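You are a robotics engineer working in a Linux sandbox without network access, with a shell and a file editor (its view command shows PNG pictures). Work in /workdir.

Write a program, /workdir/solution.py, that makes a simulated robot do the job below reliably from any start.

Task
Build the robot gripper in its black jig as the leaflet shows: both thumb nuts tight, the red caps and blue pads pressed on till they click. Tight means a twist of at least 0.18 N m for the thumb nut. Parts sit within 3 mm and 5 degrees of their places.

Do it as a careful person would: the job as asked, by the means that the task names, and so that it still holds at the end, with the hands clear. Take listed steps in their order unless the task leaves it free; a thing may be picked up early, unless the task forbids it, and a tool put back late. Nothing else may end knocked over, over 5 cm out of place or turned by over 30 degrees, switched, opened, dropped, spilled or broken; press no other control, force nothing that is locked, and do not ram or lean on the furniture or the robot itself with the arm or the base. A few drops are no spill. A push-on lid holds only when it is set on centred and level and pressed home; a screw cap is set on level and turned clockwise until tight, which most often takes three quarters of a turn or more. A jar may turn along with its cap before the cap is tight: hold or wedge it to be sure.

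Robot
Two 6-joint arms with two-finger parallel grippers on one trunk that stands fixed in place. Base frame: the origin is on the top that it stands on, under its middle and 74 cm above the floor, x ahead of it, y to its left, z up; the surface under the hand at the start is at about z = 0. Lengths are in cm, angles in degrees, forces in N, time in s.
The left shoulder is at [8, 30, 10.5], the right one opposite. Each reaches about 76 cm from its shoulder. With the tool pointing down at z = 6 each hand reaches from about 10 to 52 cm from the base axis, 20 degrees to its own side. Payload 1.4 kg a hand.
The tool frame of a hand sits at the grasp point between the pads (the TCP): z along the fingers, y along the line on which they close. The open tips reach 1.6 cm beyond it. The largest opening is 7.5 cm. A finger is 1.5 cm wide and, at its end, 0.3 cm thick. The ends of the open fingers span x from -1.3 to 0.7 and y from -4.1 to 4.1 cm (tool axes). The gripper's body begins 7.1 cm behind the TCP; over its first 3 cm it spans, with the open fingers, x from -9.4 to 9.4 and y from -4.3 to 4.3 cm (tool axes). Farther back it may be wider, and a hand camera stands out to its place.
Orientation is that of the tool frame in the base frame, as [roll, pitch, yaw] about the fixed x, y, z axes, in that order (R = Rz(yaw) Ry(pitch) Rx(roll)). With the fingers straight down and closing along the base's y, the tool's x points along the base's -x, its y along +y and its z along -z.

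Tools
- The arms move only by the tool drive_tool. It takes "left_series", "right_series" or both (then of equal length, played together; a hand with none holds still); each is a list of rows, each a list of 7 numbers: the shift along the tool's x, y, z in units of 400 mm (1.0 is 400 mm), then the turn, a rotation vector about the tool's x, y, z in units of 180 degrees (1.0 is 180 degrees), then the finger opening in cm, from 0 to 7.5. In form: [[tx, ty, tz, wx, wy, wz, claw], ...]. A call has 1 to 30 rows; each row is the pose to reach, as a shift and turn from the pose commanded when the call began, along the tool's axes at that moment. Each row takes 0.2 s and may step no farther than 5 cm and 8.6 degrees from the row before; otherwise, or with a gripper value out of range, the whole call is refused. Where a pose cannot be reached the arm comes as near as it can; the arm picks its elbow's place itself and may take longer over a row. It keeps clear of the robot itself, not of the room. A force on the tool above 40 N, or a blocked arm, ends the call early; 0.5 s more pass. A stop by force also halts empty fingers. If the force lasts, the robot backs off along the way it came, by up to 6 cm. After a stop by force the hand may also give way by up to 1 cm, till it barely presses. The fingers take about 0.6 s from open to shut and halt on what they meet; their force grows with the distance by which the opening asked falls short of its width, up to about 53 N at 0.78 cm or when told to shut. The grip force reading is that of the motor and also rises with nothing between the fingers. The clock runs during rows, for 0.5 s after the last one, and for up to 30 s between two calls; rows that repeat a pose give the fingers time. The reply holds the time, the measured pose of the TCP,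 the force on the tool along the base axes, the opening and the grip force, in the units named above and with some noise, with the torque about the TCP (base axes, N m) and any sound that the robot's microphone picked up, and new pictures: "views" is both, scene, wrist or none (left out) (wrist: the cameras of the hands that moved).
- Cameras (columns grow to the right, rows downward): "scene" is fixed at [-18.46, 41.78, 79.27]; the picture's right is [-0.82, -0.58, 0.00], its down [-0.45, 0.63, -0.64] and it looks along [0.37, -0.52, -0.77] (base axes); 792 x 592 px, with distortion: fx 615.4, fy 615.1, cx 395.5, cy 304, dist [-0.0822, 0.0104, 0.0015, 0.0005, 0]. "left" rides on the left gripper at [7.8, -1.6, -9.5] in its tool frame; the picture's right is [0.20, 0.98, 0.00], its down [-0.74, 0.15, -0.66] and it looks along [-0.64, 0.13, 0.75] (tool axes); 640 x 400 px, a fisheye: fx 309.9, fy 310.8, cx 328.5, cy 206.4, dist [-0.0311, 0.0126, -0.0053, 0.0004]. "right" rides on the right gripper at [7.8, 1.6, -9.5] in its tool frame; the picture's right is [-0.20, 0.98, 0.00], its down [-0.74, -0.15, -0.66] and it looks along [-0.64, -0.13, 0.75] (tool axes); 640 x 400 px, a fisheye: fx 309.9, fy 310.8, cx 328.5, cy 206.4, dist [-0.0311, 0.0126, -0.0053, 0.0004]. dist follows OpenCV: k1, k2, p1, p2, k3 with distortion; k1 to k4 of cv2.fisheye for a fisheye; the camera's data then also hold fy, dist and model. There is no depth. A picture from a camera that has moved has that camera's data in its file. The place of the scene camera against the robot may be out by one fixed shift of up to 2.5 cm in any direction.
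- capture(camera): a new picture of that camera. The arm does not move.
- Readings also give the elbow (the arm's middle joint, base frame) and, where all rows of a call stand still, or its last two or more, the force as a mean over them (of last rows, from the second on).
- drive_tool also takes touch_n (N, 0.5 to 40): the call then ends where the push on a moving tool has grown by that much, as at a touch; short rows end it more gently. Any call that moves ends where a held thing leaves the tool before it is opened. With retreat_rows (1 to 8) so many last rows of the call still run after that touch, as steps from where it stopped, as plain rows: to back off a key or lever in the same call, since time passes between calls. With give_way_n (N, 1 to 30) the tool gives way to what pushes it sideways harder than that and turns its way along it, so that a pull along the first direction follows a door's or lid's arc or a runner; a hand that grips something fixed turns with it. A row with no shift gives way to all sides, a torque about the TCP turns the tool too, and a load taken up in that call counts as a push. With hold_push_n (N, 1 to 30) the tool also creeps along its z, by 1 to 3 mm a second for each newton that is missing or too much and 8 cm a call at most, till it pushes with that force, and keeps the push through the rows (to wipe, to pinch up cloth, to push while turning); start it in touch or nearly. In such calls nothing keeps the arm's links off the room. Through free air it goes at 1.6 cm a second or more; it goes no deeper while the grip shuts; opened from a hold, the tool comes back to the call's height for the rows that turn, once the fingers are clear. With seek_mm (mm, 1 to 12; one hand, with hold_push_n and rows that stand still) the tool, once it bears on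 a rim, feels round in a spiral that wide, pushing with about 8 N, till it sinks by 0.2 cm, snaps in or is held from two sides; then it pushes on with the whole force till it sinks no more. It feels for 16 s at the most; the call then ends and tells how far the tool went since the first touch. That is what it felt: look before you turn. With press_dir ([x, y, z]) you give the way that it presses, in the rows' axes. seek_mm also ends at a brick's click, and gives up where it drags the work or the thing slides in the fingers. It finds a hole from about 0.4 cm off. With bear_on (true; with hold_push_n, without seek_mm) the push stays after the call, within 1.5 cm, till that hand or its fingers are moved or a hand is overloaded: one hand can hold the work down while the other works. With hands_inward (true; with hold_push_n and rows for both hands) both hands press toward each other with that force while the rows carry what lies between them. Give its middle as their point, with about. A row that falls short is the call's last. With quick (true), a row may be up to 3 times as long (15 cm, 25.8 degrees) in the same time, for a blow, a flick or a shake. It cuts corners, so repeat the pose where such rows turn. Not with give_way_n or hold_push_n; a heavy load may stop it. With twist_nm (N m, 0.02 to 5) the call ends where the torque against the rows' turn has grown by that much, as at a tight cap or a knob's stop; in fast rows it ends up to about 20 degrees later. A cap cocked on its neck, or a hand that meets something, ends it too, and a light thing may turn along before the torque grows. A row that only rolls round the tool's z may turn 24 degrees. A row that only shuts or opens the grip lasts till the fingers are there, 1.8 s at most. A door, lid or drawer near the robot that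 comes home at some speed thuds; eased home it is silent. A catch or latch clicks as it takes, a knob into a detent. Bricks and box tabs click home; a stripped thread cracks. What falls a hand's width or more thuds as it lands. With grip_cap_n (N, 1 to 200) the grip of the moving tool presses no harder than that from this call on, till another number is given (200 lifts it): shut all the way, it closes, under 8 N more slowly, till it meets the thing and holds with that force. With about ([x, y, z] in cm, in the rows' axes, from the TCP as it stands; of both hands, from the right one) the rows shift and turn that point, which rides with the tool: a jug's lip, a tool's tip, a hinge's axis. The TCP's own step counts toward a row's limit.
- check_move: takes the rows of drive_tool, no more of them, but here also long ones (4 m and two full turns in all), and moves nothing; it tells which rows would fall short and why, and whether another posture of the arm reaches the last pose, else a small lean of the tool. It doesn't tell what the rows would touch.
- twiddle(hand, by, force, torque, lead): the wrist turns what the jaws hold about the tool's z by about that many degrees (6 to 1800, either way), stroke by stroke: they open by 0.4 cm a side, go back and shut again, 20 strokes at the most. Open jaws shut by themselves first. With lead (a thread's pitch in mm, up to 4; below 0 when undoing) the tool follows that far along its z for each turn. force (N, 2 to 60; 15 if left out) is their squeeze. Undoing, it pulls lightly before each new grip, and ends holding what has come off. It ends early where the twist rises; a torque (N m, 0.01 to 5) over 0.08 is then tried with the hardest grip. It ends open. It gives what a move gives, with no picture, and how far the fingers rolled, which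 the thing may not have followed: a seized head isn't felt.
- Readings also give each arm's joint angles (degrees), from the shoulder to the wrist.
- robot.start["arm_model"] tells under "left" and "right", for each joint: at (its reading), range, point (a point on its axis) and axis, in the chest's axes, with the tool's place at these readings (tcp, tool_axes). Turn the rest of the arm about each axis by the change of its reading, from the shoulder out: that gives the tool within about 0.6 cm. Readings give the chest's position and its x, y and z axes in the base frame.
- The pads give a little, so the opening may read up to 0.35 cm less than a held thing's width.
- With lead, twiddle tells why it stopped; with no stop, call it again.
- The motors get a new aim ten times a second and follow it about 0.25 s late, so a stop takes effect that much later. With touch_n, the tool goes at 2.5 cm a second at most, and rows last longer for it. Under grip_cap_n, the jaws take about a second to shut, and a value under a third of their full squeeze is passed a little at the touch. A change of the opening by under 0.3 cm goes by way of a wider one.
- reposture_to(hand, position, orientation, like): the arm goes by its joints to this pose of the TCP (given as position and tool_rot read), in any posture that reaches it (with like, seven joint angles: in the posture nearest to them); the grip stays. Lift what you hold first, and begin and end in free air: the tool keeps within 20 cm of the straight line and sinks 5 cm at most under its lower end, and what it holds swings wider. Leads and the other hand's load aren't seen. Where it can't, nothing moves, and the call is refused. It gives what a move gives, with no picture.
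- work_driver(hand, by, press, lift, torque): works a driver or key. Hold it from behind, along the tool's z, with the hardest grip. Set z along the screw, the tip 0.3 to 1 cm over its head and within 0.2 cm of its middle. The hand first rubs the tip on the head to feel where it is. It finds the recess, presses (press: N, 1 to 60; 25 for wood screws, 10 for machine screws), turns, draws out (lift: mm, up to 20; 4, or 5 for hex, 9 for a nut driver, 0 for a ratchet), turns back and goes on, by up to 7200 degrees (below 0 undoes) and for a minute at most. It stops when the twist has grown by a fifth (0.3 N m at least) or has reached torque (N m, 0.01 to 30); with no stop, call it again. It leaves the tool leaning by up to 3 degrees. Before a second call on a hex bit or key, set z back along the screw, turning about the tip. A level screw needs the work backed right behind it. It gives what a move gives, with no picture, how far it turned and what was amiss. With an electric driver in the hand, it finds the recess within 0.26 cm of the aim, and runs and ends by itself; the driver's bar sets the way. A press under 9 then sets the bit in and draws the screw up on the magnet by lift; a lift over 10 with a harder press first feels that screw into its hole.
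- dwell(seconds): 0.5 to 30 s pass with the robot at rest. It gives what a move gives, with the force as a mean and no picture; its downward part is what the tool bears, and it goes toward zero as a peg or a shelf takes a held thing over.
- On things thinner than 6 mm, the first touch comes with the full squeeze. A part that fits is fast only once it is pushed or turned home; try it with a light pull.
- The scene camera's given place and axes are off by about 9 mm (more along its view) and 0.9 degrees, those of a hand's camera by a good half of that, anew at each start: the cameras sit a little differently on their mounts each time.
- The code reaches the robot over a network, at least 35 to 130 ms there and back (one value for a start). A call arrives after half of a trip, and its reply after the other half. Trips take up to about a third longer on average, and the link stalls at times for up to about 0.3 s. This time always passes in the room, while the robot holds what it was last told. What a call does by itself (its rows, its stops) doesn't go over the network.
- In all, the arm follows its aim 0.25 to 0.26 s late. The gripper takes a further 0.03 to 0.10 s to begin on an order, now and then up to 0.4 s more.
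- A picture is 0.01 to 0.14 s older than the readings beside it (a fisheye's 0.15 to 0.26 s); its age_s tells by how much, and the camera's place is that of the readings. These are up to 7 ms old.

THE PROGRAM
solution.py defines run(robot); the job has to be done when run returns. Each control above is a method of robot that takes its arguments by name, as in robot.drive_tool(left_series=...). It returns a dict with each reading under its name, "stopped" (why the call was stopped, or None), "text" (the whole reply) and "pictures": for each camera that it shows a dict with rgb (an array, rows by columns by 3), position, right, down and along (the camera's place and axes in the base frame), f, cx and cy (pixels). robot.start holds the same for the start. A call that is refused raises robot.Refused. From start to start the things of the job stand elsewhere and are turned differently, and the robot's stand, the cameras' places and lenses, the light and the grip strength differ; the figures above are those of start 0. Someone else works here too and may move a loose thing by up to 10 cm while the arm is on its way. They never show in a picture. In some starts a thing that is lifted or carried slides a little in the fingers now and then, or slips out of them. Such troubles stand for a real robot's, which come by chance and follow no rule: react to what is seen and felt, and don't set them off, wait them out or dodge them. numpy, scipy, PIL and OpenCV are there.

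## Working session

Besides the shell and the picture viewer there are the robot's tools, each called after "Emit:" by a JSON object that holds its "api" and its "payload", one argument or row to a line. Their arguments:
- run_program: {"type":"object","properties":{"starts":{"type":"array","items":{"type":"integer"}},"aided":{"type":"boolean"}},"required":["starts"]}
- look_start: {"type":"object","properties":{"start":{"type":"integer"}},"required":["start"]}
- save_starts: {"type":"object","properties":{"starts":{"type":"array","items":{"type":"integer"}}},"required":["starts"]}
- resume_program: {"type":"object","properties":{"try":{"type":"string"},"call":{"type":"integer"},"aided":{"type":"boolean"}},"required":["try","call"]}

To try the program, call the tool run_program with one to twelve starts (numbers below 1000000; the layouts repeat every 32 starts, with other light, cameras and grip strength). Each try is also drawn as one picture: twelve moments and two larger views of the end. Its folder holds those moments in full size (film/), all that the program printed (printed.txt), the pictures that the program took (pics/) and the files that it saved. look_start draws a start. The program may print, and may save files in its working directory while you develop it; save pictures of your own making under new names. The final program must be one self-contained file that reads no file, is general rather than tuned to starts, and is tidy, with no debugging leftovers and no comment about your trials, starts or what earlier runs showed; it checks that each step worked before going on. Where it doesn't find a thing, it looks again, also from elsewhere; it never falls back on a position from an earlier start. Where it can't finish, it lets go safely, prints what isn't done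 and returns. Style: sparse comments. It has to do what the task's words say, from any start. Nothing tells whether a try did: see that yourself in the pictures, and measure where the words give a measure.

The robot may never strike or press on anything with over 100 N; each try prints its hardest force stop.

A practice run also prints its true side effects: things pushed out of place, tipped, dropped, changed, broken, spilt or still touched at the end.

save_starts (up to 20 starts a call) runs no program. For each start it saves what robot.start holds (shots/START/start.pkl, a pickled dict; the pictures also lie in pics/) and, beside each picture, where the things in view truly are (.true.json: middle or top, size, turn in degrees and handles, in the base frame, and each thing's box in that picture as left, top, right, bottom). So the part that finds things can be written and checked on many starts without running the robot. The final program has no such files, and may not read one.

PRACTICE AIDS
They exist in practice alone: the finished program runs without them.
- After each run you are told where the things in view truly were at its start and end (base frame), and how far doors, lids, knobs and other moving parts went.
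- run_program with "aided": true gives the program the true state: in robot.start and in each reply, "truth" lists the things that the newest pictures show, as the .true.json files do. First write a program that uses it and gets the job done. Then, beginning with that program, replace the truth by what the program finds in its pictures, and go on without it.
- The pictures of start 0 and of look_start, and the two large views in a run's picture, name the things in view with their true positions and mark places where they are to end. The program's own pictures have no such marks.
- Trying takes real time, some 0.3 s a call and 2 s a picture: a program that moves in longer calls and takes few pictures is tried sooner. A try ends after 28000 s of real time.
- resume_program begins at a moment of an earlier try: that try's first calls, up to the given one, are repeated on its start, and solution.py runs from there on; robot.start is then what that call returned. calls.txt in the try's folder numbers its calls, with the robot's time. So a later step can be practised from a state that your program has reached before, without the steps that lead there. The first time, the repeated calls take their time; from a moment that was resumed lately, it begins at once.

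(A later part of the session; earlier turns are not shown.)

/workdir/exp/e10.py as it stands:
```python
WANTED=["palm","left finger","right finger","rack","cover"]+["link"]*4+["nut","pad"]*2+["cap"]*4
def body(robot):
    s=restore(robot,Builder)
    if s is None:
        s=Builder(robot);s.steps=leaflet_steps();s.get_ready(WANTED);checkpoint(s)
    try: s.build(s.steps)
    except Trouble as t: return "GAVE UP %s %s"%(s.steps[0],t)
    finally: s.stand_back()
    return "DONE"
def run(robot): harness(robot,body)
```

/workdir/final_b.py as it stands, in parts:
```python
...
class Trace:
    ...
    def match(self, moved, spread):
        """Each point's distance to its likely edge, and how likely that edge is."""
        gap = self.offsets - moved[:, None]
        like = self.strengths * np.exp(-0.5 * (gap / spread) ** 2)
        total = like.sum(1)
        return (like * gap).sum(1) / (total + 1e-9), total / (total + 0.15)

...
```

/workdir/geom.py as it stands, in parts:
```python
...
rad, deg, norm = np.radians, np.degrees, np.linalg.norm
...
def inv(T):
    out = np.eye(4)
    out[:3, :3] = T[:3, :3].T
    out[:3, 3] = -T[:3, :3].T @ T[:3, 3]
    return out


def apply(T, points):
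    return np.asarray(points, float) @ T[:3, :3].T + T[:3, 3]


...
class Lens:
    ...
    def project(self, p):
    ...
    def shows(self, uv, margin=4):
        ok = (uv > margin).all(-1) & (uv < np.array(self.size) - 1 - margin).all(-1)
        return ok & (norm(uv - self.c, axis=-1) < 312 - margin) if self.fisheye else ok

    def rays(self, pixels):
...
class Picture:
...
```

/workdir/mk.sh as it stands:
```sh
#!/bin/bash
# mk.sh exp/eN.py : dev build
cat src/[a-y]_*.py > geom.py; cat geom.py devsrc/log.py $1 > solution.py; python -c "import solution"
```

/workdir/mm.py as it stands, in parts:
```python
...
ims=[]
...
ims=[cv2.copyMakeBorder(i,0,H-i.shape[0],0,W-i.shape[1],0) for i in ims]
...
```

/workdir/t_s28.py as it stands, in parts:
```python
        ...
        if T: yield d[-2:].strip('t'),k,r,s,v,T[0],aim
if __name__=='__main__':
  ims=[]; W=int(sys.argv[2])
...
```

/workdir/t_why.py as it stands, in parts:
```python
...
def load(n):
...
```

View /workdir/runs/034_start416/film.png

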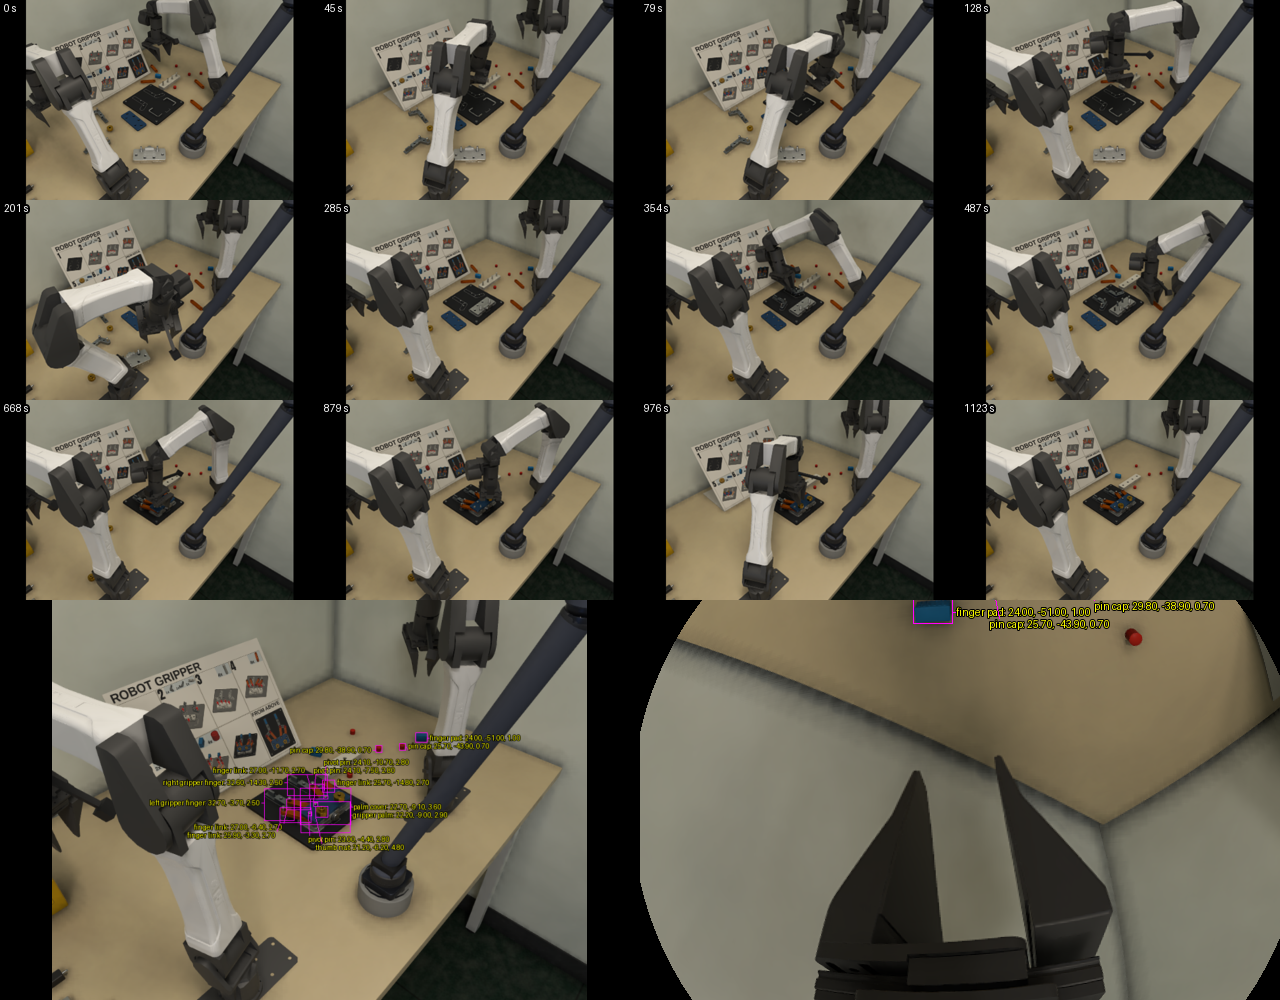

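```bash
cd /workdir; ls runs/034_start416 runs/034_start416/film; ls runs/034_start416/pics | grep png | tail -50 | tr '\n' ' '; tail -5 runs/034_start416/calls.txt | cut -c1-300; echo;  ls runs/034_start426/pics | grep png | tail -30 | tr '\n' ' '; tail -22 runs/034_start426/calls.txt | cut -c1-200
```

```text
runs/034_start416:
calls.txt
film
film.png
pics
printed.txt
solution.py

runs/034_start416/film:
00_0s.png
01_45s.png
02_79s.png
03_128s.png
04_201s.png
05_285s.png
06_354s.png
07_487s.png
08_668s.png
09_879s.png
10_976s.png
11_1123s.png
303_right.png 315_right.png 330_right.png 331_right.png 341_right.png 351_right.png 352_right.png 367_right.png 375_right.png 390_right.png 399_right.png 401_right.png 411_right.png 431_right.png 432_right.png 445_right.png 454_right.png 455_right.png 535_right.png 537_left.png 547_left.png 566_left.png 567_left.png 573_left.png 574_left.png 579_left.png 580_left.png 585_left.png 586_left.png 592_left.png 593_left.png 600_left.png 601_left.png 607_left.png 608_left.png 614_left.png 615_left.png 621_left.png 622_left.png 628_left.png 629_left.png 635_left.png 636_left.png 644_left.png 645_left.png 652_left.png 653_left.png 660_left.png 661_left.png 668_left.png 612 1115.4 s drive_tool
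613 1117.2 s drive_tool
614 1118.4 s drive_tool
615 1120.0 s drive_tool
616 1123.4 s drive_tool

230_left.png 231_left.png 241_left.png 251_left.png 252_left.png 269_left.png 284_left.png 285_left.png 296_left.png 311_left.png 312_left.png 328_left.png 343_left.png 344_left.png 360_left.png 369_left.png 380_left.png 390_left.png 392_left.png 393_left.png 394_left.png 395_left.png 402_left.png 408_left.png 413_left.png 434_left.png 435_left.png 445_left.png 456_left.png 460_left.png 422 670.3 s drive_tool
423 672.1 s drive_tool
424 674.0 s drive_tool
425 675.6 s drive_tool
426 677.4 s drive_tool
427 679.4 s drive_tool
428 682.3 s drive_tool
429 683.7 s drive_tool
430 685.4 s drive_tool
431 687.1 s drive_tool
432 687.9 s drive_tool
433 689.5 s drive_tool
434 691.5 s drive_tool
435 692.6 s drive_tool
436 694.9 s drive_tool
437 696.8 s drive_tool
438 698.9 s drive_tool
439 702.4 s drive_tool
440 705.2 s drive_tool
441 707.6 s drive_tool
442 708.4 s drive_tool
443 709.2 s drive_tool
```

```bash
cd /workdir && cat mm.py; cat runs/034_start416/printed.txt; python mm.py v/a.png 3 0.7 1 runs/034_start416/pics/{537,547,566,567,573,574,580,600,668}_left.png; python mm.py v/b.png 3 0.7 1 runs/034_start426/pics/{380,390,392,393,394,395,402,408,413,434,456,460}_left.png; sed -n 505,545p runs/034_start416/calls.txt | tr '\n' ';' | sed 's/ s drive_tool//g'
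```

```text
import sys,cv2,numpy as np
# usage: mm.py out cols scale rot180 files...
out,cols,sc,rot=sys.argv[1],int(sys.argv[2]),float(sys.argv[3]),int(sys.argv[4])
ims=[]
for f in sys.argv[5:]:
    im=cv2.imread(f)
    if rot: im=im[::-1,::-1].copy()
    im=cv2.resize(im,None,fx=sc,fy=sc,interpolation=cv2.INTER_CUBIC if sc>1 else cv2.INTER_AREA)
    cv2.putText(im,f.split('/')[-1][:-4],(5,18),0,0.6,(0,255,255),2)
    ims.append(im)
H=max(i.shape[0] for i in ims);W=max(i.shape[1] for i in ims)
ims=[cv2.copyMakeBorder(i,0,H-i.shape[0],0,W-i.shape[1],0) for i in ims]
while len(ims)%cols: ims.append(np.zeros_like(ims[0]))
cv2.imwrite(out,np.vstack([np.hstack(ims[i:i+cols]) for i in range(0,len(ims),cols)]))
Stopped: the jaws missed the nut. Not done: tight nut 2, pad 1, pad 2, cap 1, cap 2, cap 3, cap 4.
505 959.4;506 960.2;507 961.1;508 961.9;509 962.7;510 963.5;511 964.3;512 965.1;513 967.3;514 968.1;515 969.3;516 971.1;517 974.2;518 976.1;519 976.9;520 978.7;521 979.9;522 981.5;523 983.9;524 985.7;525 986.5;526 988.3;527 989.5;528 991.1;529 993.5;530 995.4;531 996.1;532 998.1;533 999.4;534 1000.9;535 1003.3;536 1005.1;537 1005.9;538 1006.8;539 1008.6;540 1009.8;541 1011.4;542 1013.7;543 1015.6;544 1016.4;545 1017.2;
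```

View /workdir/v/a.png

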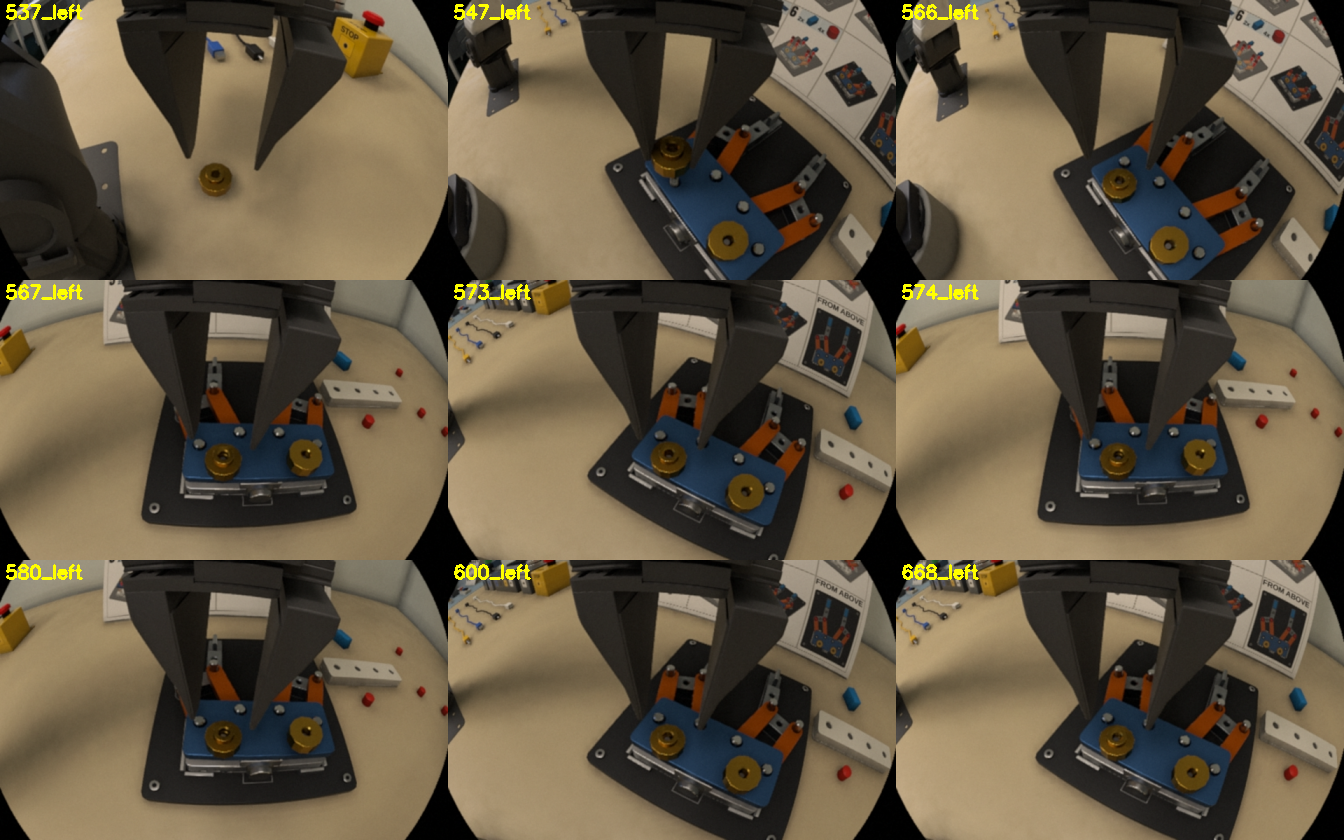

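View /workdir/v/b.png

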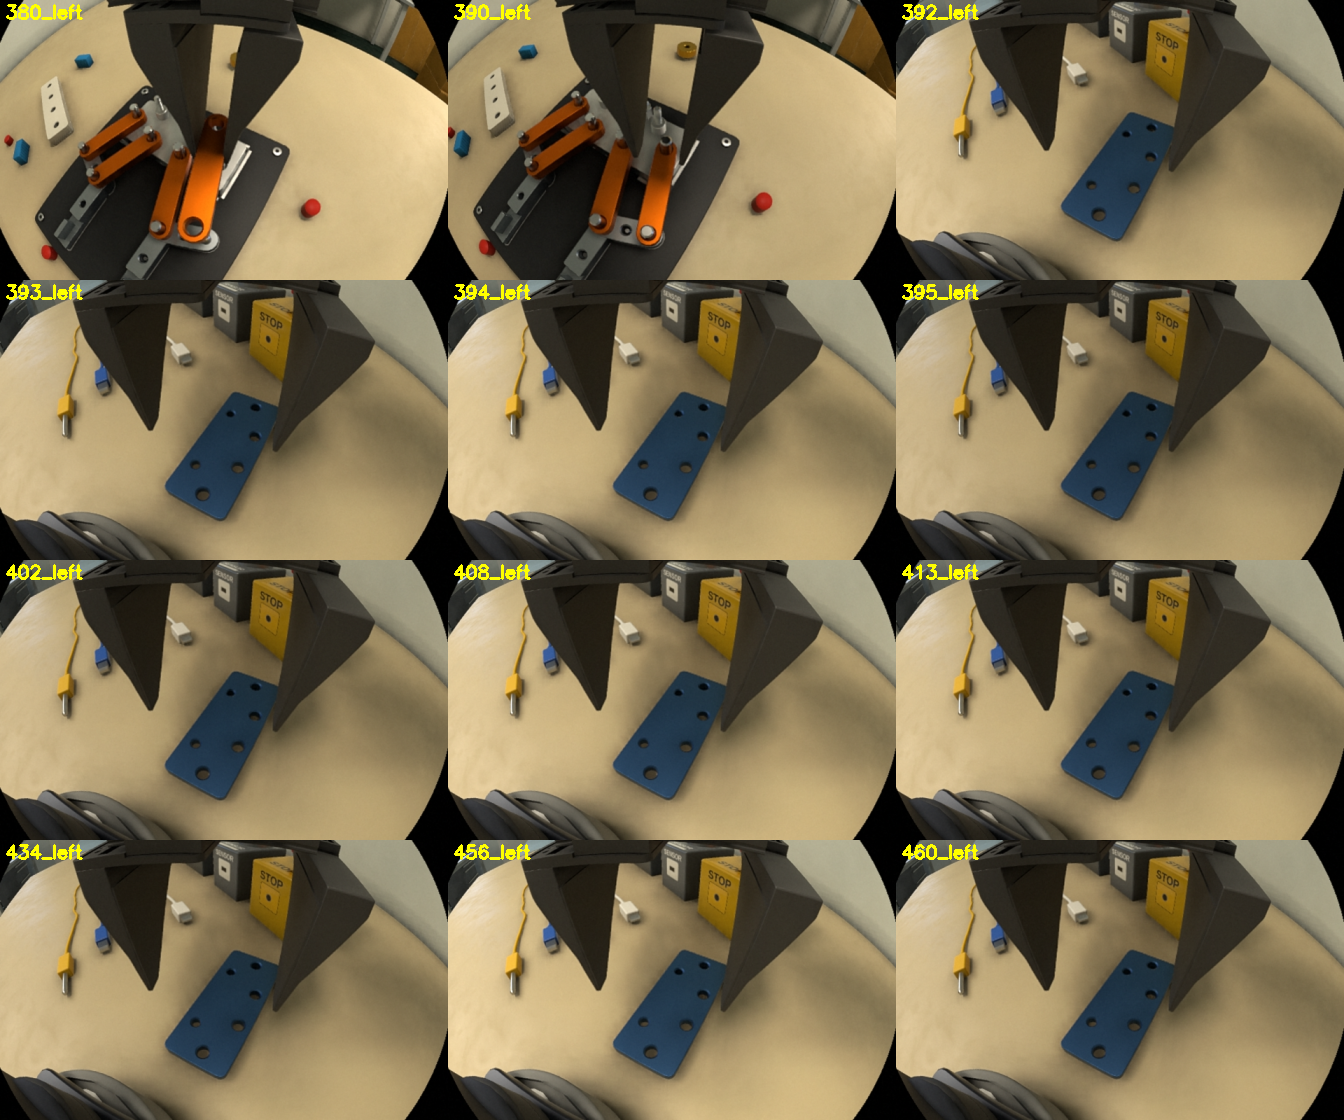

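```bash
cd /workdir && ls runs/034_start416/pics | grep png | tr '\n' ' ' | cut -c1-900; cat runs/034_start416/pics/537_left.json | head -c 600; python - <<'E'
import json,glob
for f in sorted(glob.glob('shots/0/*.true.json')+glob.glob('shots/0/pics/*.true.json'))[:3]:
    d=json.load(open(f)); 
    L=d if isinstance(d,list) else d.get('things',d)
    print(f,[ (t) for t in L if 'nut' in str(t)][:2])
E
```

```text
000_left.png 000_right.png 000_scene.png 002_left.png 003_left.png 005_left.png 006_left.png 008_left.png 010_left.png 012_left.png 013_left.png 015_left.png 017_left.png 018_left.png 020_left.png 021_left.png 023_left.png 026_left.png 029_left.png 032_right.png 033_right.png 035_right.png 036_right.png 040_right.png 041_right.png 042_right.png 044_right.png 045_right.png 047_right.png 050_left.png 065_left.png 066_left.png 067_left.png 071_left.png 072_left.png 074_left.png 086_left.png 095_right.png 110_right.png 130_right.png 133_left.png 134_left.png 146_left.png 156_left.png 159_right.png 172_right.png 187_right.png 188_right.png 198_right.png 208_right.png 209_right.png 218_right.png 228_right.png 229_right.png 239_right.png 254_right.png 255_right.png 266_right.png 275_right.png 276_right.png 286_right.png 287_right.png 301_right.png 303_right.png 315_right.png 330_right.png 331_r
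{"position": [15.04, 24.52, 15.5], "right": [-0.9474, 0.3191, 0.0229], "down": [0.255, 0.7099, 0.6565], "along": [0.1933, 0.6279, -0.7539], "f": 309.9, "cx": 328.5, "cy": 206.4, "fy": 310.8, "dist": [-0.0311, 0.0126, -0.0053, 0.0004], "model": "fisheye", "age_s": 0.219}shots/0/pics/000_left.true.json [{'name': 'thumb nut', 'centre': [29.9, 14.8, 0.8], 'size': [2.6, 2.6, 1.5], 'yaw': 170.0, 'tilt': 0, 'foot_top_z': [0.0, 1.5], 'box': [110, -70, 172, -12]}]
shots/0/pics/000_right.true.json [{'name': 'thumb nut', 'centre': [29.9, 14.8, 0.8], 'size': [2.6, 2.6, 1.5], 'yaw': 170.0, 'tilt': 0, 'foot_top_z': [0.0, 1.5]}]
shots/0/pics/000_scene.true.json [{'name': 'thumb nut', 'centre': [29.9, 14.8, 0.8], 'size': [2.6, 2.6, 1.5], 'yaw': 170.0, 'tilt': 0, 'foot_top_z': [0.0, 1.5], 'box': [235, 361, 252, 379]}]
```

```bash
cd /workdir && cat > t_35.py <<'E'
import json,glob,sys,cv2,numpy as np
from geom import *
def load(f):
    d=json.load(open(f[:-4]+'.json')); d['rgb']=cv2.imread(f)[...,::-1].copy(); return d
def crops(run,P,W=90,S=150,maxd=45,lo=0,hi=9999):
    out=[]
    for f in sorted(glob.glob('runs/%s/pics/*.png'%run)):
        n=int(f.split('/')[-1].split('_')[0])
        if not lo<=n<=hi: continue
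        p=Picture(load(f)); x=apply(inv(p.given),np.array([P],float)); uv=p.lens.project(x)
        if x[0,2]>0 and p.lens.shows(uv,5)[0] and (norm(x)<maxd or 'scene' in f):
            im=cv2.resize(cv2.getRectSubPix(p.rgb[...,::-1].copy(),(W,W),tuple(map(float,uv[0]))),(S,S),interpolation=cv2.INTER_CUBIC)[::-1,::-1].copy()
            cv2.putText(im,f.split('/')[-1][:-4],(2,12),0,.4,(0,255,255),1); out.append(im)
    return out
def sheet(ims,c,fn='v/a.png'):
    while len(ims)%c: ims.append(np.zeros_like(ims[0]))
    cv2.imwrite(fn,np.vstack([np.hstack(ims[i:i+c]) for i in range(0,len(ims),c)]))
if __name__=='__main__':
    p=Picture(load('runs/034_start416/pics/537_left.png'))
    ray=p.given[:3,:3]@p.lens.rays([639-215/.7,399-180/.7]); P=p.given[:3,3]+ray*(0.8-p.given[2,3])/ray[2]; print(P)
    sheet(crops('034_start416',P,W=110,S=180)[:28],7)
E
python t_35.py; python mm.py v/b.png 4 0.5 0 runs/034_start416/film/0[0-7]*.png
```

```text
[17.16642536 32.4556681   0.8       ]
```

View /workdir/v/a.png

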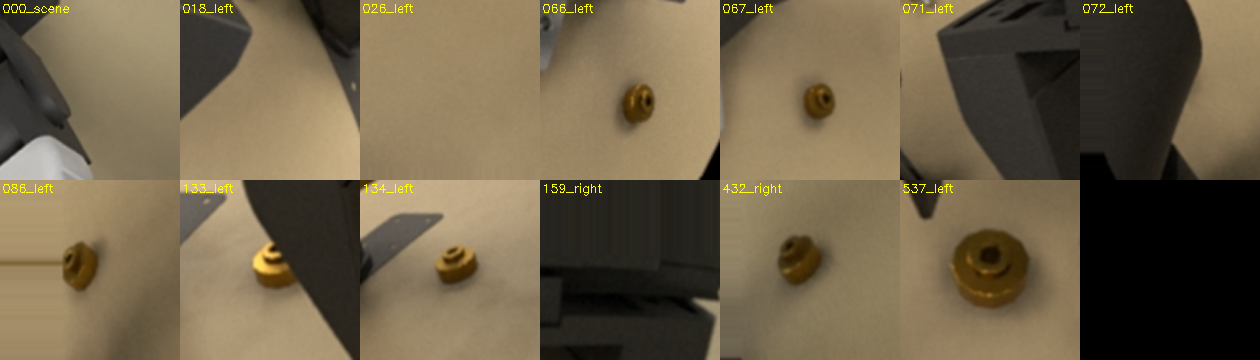

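```bash
cd /workdir && python mm.py v/a.png 3 0.7 1 runs/034_start416/pics/{023,026,029,050,065,066,067,071,074}_left.png; sed -n 40,72p runs/034_start416/calls.txt | tr '\n' ';' | sed 's/ s drive_tool//g'; ls runs | grep -E "start(0|32|224|288|320)$"
```

```text
40 153.8;41 154.7;42 155.5;43 156.8;44 157.6;45 159.0;46 160.5;47 163.9;48 175.0;49 190.7;50 192.7;51 201.1;52 206.7;53 210.7;54 211.9;55 212.8;56 214.4;57 215.2;58 216.0;59 216.8;60 218.0;61 218.8;62 220.2;63 225.1;64 227.1;65 227.9;66 230.1;67 230.9;68 232.1;69 233.5;70 236.8;71 241.8;72 244.7;004_start0
005_start0
005_start32
008_start0
009_start0
010_start0
011_start0
012_start0
013_start0
014_start0
016_start0
020_start224
021_start0
026_start288
027_start0
028_start0
031_start320
```

View /workdir/v/a.png

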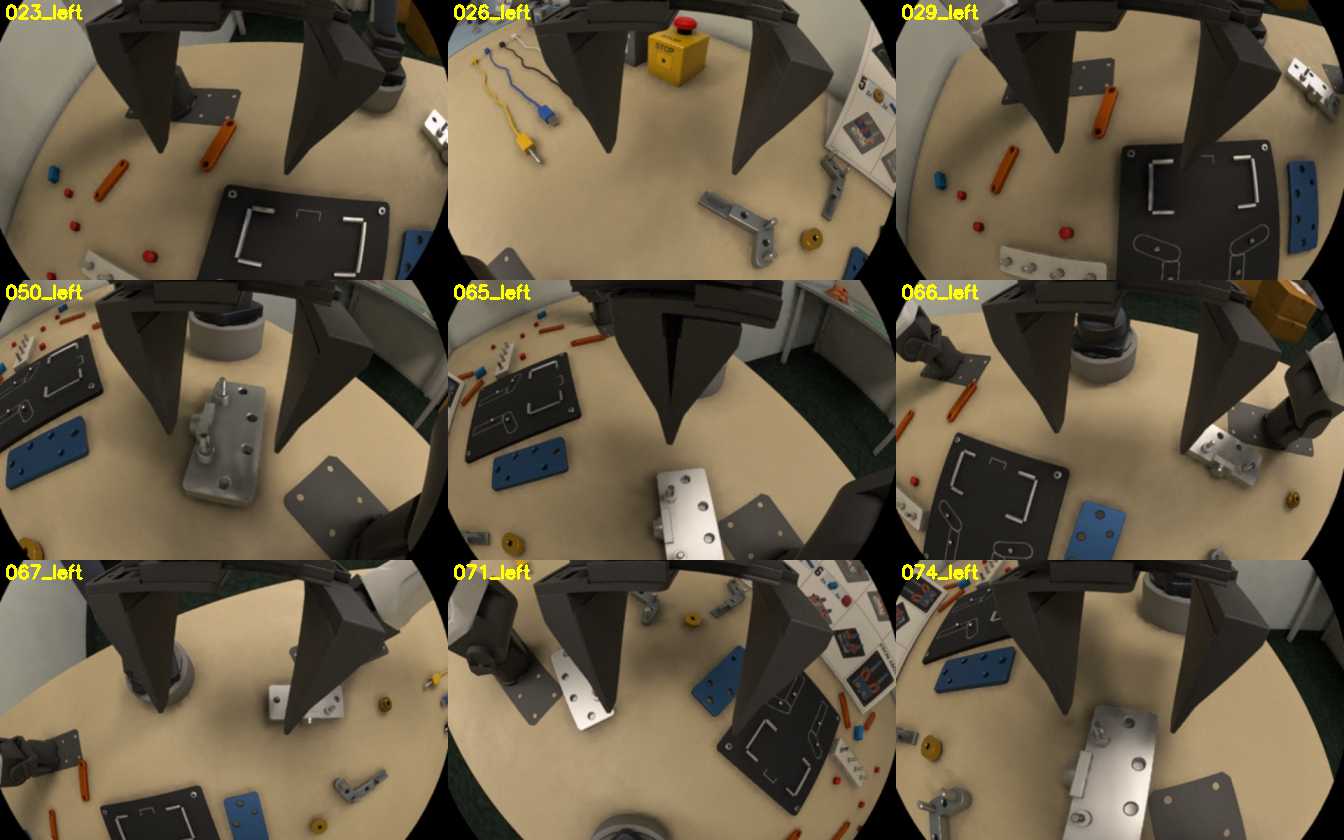

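```bash
cd /workdir && python mm.py v/a.png 2 1.0 0 runs/034_start416/pics/000_scene.png runs/034_start416/film/04_201s.png; grep -n "" runs/031_start320/dbg.txt | head -12 | cut -c1-250;  grep -n "^nut" runs/031_start320/dbg.txt | cut -c1-200
```

```text
1: @30
2:palm right p0 r0 s0 w5.0 [-22. -19.] seen 0.60 0.70
3:   [stop out of reach] touch -0.07 width 4.96
4:  put down palm [-20. -21.] held 0.68 0.68 [-0.03  0.02 -0.81] left [-0.13  0.14  0.15  0.65  0.31 -0.02]
5:palm right p0 r0 s0 w5.0 [-20. -21.] seen 0.69 0.78 touch 0.10 width 4.96 held 0.73 0.73 [0.12 0.1  0.05] jig 0.84 creep [0.04 0.02 0.09] 4/0.0 [-0.02  0.05 -0.05]  jig 0.84 check 0.73 0.73 267 [0.03 0.04 0.18]  @72
6:left finger left p8 r0 s0 w1.6 [-33.  -2.] seen 0.59 0.67 touch 0.00 width 1.54 held 0.73 0.73 [ 0.   -0.07 -0.19] jig 0.84 creep [ 0.09 -0.01  0.07] creep [-0.   -0.07 -0.04] 4/0.0 [ 0.   -0.02  0.05]  jig 0.85 check 0.75 0.74 261 [ 0.01 -0.01 -0.
7:right finger right p-15 r0 s0 w1.6 [-23.  11.] seen 0.54 0.64 touch 0.14 width 1.54 held 0.64 0.64 [0.02 0.05 0.07] jig 0.85 creep [0.01 0.   0.07] 4/0.0 [-0.04  0.05  0.02]  jig 0.85 check 0.70 0.75 215 [-0.02 -0.02 -0.27]  @126
8:pin right p0 r0 s0 w0.8 [23.  5.] seen 0.68 0.77 pin 0.76 width 0.67 held 0.60 0.67 [0.04 0.01 0.21] jig 0.85 creep [-0.    0.08  0.15] creep [-0.03 -0.01  0.14] 4/0.0 [-0.07 -0.05  0.01]  jig 0.85 check 0.70 0.69 25 [ 0.01  0.02 -0.03]  @150
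9:pin right p0 r0 s0 w0.8 [19.  5.] seen 0.60 0.75 pin 0.78 width 0.64 held 0.63 0.44 [-0.02 -0.03  0.16] jig 0.85 creep [ 0.09 -0.06 -0.02] creep [-0.02  0.04  0.16] 4/0.0 [-0.02 -0.   -0.07]  jig 0.85 check 0.62 0.62 26 [-0.06  0.    0.01]  @174
10:pin right p0 r0 s0 w0.8 [16.  5.] seen 0.59 0.76 pin 0.76 width 0.64 held 0.68 0.48 [0.05 0.   0.17] jig 0.85 creep [-0.01 -0.08 -0.  ] creep [ 0.02 -0.01  0.05] 4/0.0 [-0.04  0.04 -0.07]  jig 0.83 check 0.66 0.66 25 [-0.05 -0.01 -0.01]  @196
11:pin right p0 r0 s0 w0.8 [12.  5.] seen 0.48 0.74 pin 0.77 width 0.67 held 0.57 0.56 [-0.09 -0.06  0.15] jig 0.85 creep [ 0.04 -0.06  0.02] 4/0.0 [-0.05 -0.05 -0.12]  jig 0.85 check 0.67 0.68 26 [-0.07 -0.09 -0.02]  @212
12:link right p0 r0 s0 w1.6 [ 12. -16.] seen 0.71 0.79 touch 0.02 width 1.51 held 0.44 0.76 [ -0.12   0.23 -13.01] jig 0.85 held 0.77 0.77 [ 0.05 -0.04 -0.27] jig 0.85 creep [0.04 0.02 0.07] 4/0.0 [-0.08  0.02 -0.03]  jig 0.85 check 0.82 0.83 93 [ 0.
19:nut right p15 r0 s0 w2.5 [-24.   2.] seen 0.72 0.81 touch -0.01 width 2.41 held 0.80 0.81 [ 0.   -0.06 -0.57] jig 0.84 creep [-0.04  0.08  0.03] creep [ 0.05  0.05 -0.01] 4/0.0 [0.01 0.02 0.06]  ji
22:nut left p-15 r0 s0 w2.5 [-34. -14.] seen 0.63 0.72 touch 0.06 width 2.41 held 0.70 0.72 [ 0.08  0.08 -0.28] jig 0.85 creep [ 0.03 -0.04  0.12] 4/0.0 [ 0.02 -0.07  0.07]  jig 0.85 check 0.69 0.69 5
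```

View /workdir/v/a.png

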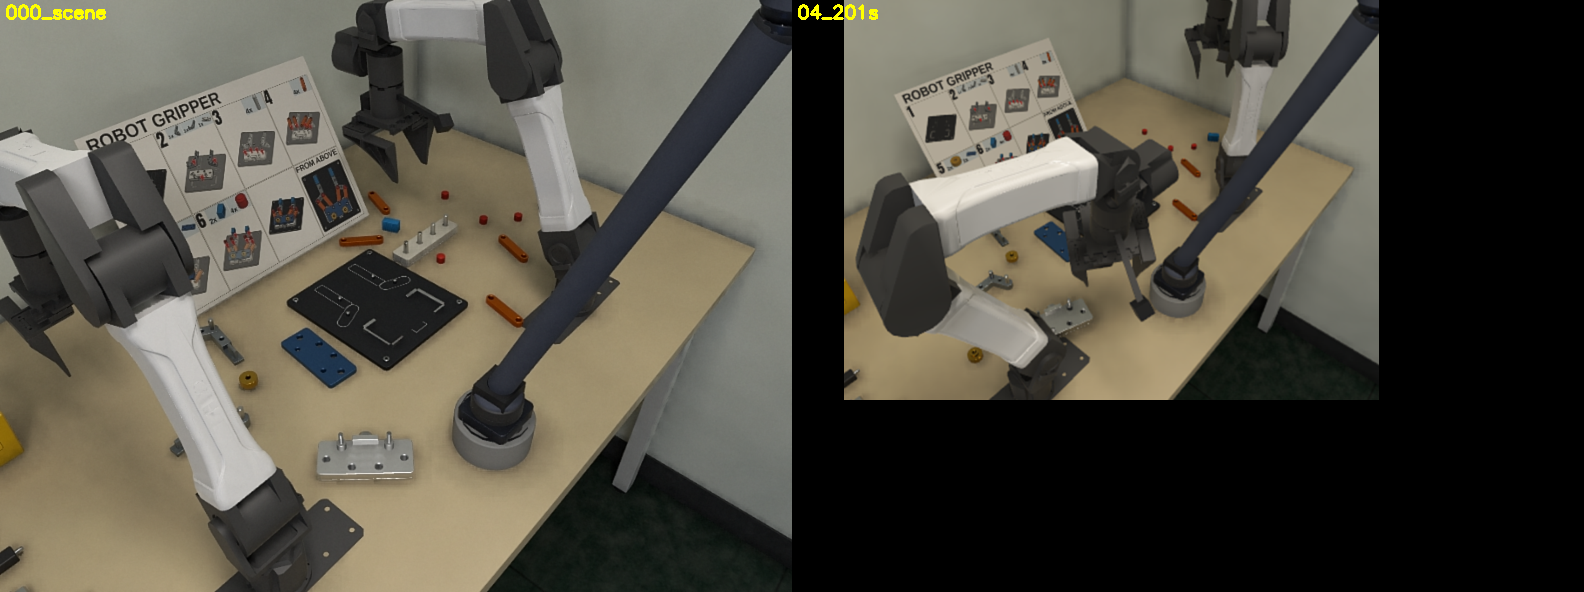

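```bash
cd /workdir; ./mk.sh exp/e10.py; python - <<'E'
import glob,re,numpy as np
z={}
for f in glob.glob('runs/0[23][0-9]_start*/dbg.txt'):
    for l in open(f):
        m=re.match(r'(nut|link|cover|pin|palm|left finger|right finger) ',l)
        if m:
            p=re.findall(r'\d+/\d\.\d \[([^\]]*)\]\s+jig',l)
            for q in p: z.setdefault(m.group(1),[]).append(float(q.split()[2]))
for k,v in z.items(): print(k,len(v),np.percentile(v,[0,1,5,50,95,100]).round(2))
E
```

```text
palm 85 [-0.13 -0.1  -0.08 -0.02  0.09  0.18]
left finger 80 [-0.09 -0.08 -0.04  0.03  0.08  0.12]
right finger 74 [-0.1  -0.06 -0.05  0.03  0.1   0.13]
pin 258 [-0.28 -0.25 -0.19 -0.08  0.02  0.13]
link 249 [-0.18 -0.08 -0.02  0.04  0.12  0.19]
cover 60 [-0.09 -0.09 -0.08 -0.01  0.05  0.09]
nut 117 [-0.13 -0.05 -0.03  0.06  0.1   0.16]
```

Emit:
{"api": "run_program", "payload": {
  "starts": [426,458,490]
}}

```text
start 426: the program ran to its end; ended at 1397 s after 766 calls; force stops 0; side effects: none; picture: runs/035_start426/film.png
truly, at the start (base frame, cm): gripper palm middle [23.6, 2.1, 2.1], turned -9.0 degrees; left gripper finger middle [8.7, 14.1, 1.7], turned -42.0 degrees; right gripper finger middle [-8.2, 20.6, 1.7], turned -121.0 degrees; pivot pin middle [32.6, 45.1, 2.1], turned 26.0 degrees; finger link middle [51.9, 30.8, 0.5], turned -25.0 degrees; pivot pin middle [35.8, 46.7, 2.1], turned 26.0 degrees; finger link middle [52.9, 57.4, 0.5], turned 129.0 degrees; pivot pin middle [39.1, 48.2, 2.1], turned 26.0 degrees; finger link middle [38.4, 71.5, 0.5], turned -92.0 degrees; pivot pin middle [42.3, 49.8, 2.1], turned 26.0 degrees; finger link middle [39.9, 28.4, 0.5], turned -10.0 degrees; palm cover middle [-14.1, 3.8, 0.4], turned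 -12.0 degrees; thumb nut middle [3.5, 7.7, 0.8], turned 112.0 degrees; finger pad middle [46.7, 43.8, 1.0], turned 156.0 degrees; pin cap middle [16.6, 19.7, 0.7], turned -46.0 degrees; pin cap middle [32.3, 66.0, 0.7], turned 45.0 degrees
truly, at the end (base frame, cm): gripper palm middle [26.0, 29.1, 2.9], turned 44.0 degrees; left gripper finger middle [14.9, 32.8, 2.5], turned 46.0 degrees; right gripper finger middle [22.3, 40.3, 2.5], turned 45.0 degrees; finger link middle [20.7, 30.6, 2.7], turned 65.0 degrees; pivot pin middle [23.5, 29.4, 2.8], turned -80.0 degrees; finger link middle [27.5, 35.8, 2.7], turned 25.0 degrees; finger link middle [19.4, 27.6, 2.7], turned 65.0 degrees; pivot pin middle [22.2, 26.3, 2.8], turned 9.0 degrees; finger link middle [24.5, 34.4, 2.7], turned -155.0 degrees; palm cover middle [25.7, 29.4, 3.6], turned 44.0 degrees; thumb nut middle [24.6, 26.4, 4.7], turned 75.0 degrees; finger pad middle [13.7, 36.1, 2.4], turned 46.0 degrees; pin cap middle [26.2, 38.6, 3.9], turned -76.0 degrees; pin cap middle [17.9, 32.0, 3.9], turned 151.0 degrees; thumb nut middle [28.8, 30.4, 4.7], turned -69.0 degrees; finger pad middle [19.0, 41.5, 2.4], turned -135.0 degrees
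DONE mem 198 calls 766 cpu 83 real 1461 sim 1396.6

start 458: the program ran to its end; ended at 1485 s after 746 calls; force stops 0; side effects: none; picture: runs/035_start458/film.png
truly, at the start (base frame, cm): gripper palm middle [23.6, 2.1, 2.1], turned -9.0 degrees; left gripper finger middle [8.7, 14.1, 1.7], turned -42.0 degrees; right gripper finger middle [-8.2, 20.6, 1.7], turned -121.0 degrees; pivot pin middle [32.6, 45.1, 2.1], turned 26.0 degrees; finger link middle [51.9, 30.8, 0.5], turned -25.0 degrees; pivot pin middle [35.8, 46.7, 2.1], turned 26.0 degrees; finger link middle [52.9, 57.4, 0.5], turned 129.0 degrees; pivot pin middle [39.1, 48.2, 2.1], turned 26.0 degrees; finger link middle [38.4, 71.5, 0.5], turned -92.0 degrees; pivot pin middle [42.3, 49.8, 2.1], turned 26.0 degrees; finger link middle [39.9, 28.4, 0.5], turned -10.0 degrees; palm cover middle [-14.1, 3.8, 0.4], turned -12.0 degrees; thumb nut middle [3.5, 7.7, 0.8], turned 112.0 degrees; finger pad middle [46.7, 43.8, 1.0], turned 156.0 degrees; pin cap middle [16.6, 19.7, 0.7], turned -46.0 degrees; pin cap middle [32.3, 66.0, 0.7], turned 45.0 degrees
truly, at the end (base frame, cm): gripper palm middle [26.0, 29.1, 2.9], turned 44.0 degrees; left gripper finger middle [14.9, 32.8, 2.5], turned 45.0 degrees; right gripper finger middle [22.3, 40.3, 2.5], turned 45.0 degrees; finger link middle [20.7, 30.6, 2.7], turned 65.0 degrees; pivot pin middle [23.5, 29.4, 2.8], turned -78.0 degrees; finger link middle [27.5, 35.8, 2.7], turned 25.0 degrees; finger link middle [19.4, 27.6, 2.7], turned 65.0 degrees; pivot pin middle [22.2, 26.3, 2.8], turned 10.0 degrees; finger link middle [24.5, 34.4, 2.7], turned 25.0 degrees; palm cover middle [25.7, 29.4, 3.6], turned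 44.0 degrees; thumb nut middle [24.6, 26.4, 4.7], turned 76.0 degrees; finger pad middle [13.7, 36.2, 2.4], turned 45.0 degrees; pin cap middle [26.2, 38.6, 3.9], turned -62.0 degrees; pin cap middle [17.9, 31.9, 3.9], turned 150.0 degrees; thumb nut middle [28.8, 30.4, 4.7], turned -88.0 degrees; finger pad middle [18.9, 41.5, 2.4], turned -134.0 degrees
DONE mem 195 calls 746 cpu 84 real 1586 sim 1484.6

start 490: the program ran to its end; ended at 1409 s after 752 calls; force stops 0; side effects: none; picture: runs/035_start490/film.png
truly, at the start (base frame, cm): gripper palm middle [23.6, 2.1, 2.1], turned -9.0 degrees; left gripper finger middle [8.7, 14.1, 1.7], turned -42.0 degrees; right gripper finger middle [-8.2, 20.6, 1.7], turned -121.0 degrees; pivot pin middle [32.6, 45.1, 2.1], turned 26.0 degrees; finger link middle [51.9, 30.8, 0.5], turned -25.0 degrees; pivot pin middle [35.8, 46.7, 2.1], turned 26.0 degrees; finger link middle [52.9, 57.4, 0.5], turned 129.0 degrees; pivot pin middle [39.1, 48.2, 2.1], turned 26.0 degrees; finger link middle [38.4, 71.5, 0.5], turned -92.0 degrees; pivot pin middle [42.3, 49.8, 2.1], turned 26.0 degrees; finger link middle [39.9, 28.4, 0.5], turned -10.0 degrees; palm cover middle [-14.1, 3.8, 0.4], turned -12.0 degrees; thumb nut middle [3.5, 7.7, 0.8], turned 112.0 degrees; finger pad middle [46.7, 43.8, 1.0], turned 156.0 degrees; pin cap middle [16.6, 19.7, 0.7], turned -46.0 degrees; pin cap middle [32.3, 66.0, 0.7], turned 45.0 degrees
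truly, at the end (base frame, cm): gripper palm middle [26.0, 29.1, 2.9], turned 44.0 degrees; left gripper finger middle [14.9, 32.8, 2.5], turned 45.0 degrees; right gripper finger middle [22.3, 40.3, 2.5], turned 45.0 degrees; finger link middle [20.7, 30.6, 2.7], turned 65.0 degrees; pivot pin middle [23.5, 29.4, 2.8], turned -76.0 degrees; finger link middle [27.5, 35.8, 2.7], turned 25.0 degrees; finger link middle [19.4, 27.6, 2.7], turned 65.0 degrees; pivot pin middle [22.2, 26.3, 2.8], turned 11.0 degrees; finger link middle [24.5, 34.4, 2.7], turned 25.0 degrees; palm cover middle [25.7, 29.4, 3.6], turned 44.0 degrees; thumb nut middle [24.6, 26.4, 4.7], turned 71.0 degrees; finger pad middle [13.7, 36.2, 2.4], turned -135.0 degrees; pin cap middle [26.2, 38.6, 3.9], turned -76.0 degrees; pin cap middle [17.9, 31.9, 3.9], turned 150.0 degrees; thumb nut middle [28.8, 30.4, 4.7], turned -60.0 degrees; finger pad middle [18.9, 41.5, 2.4], turned -135.0 degrees
DONE mem 198 calls 752 cpu 86 real 1505 sim 1408.9
```

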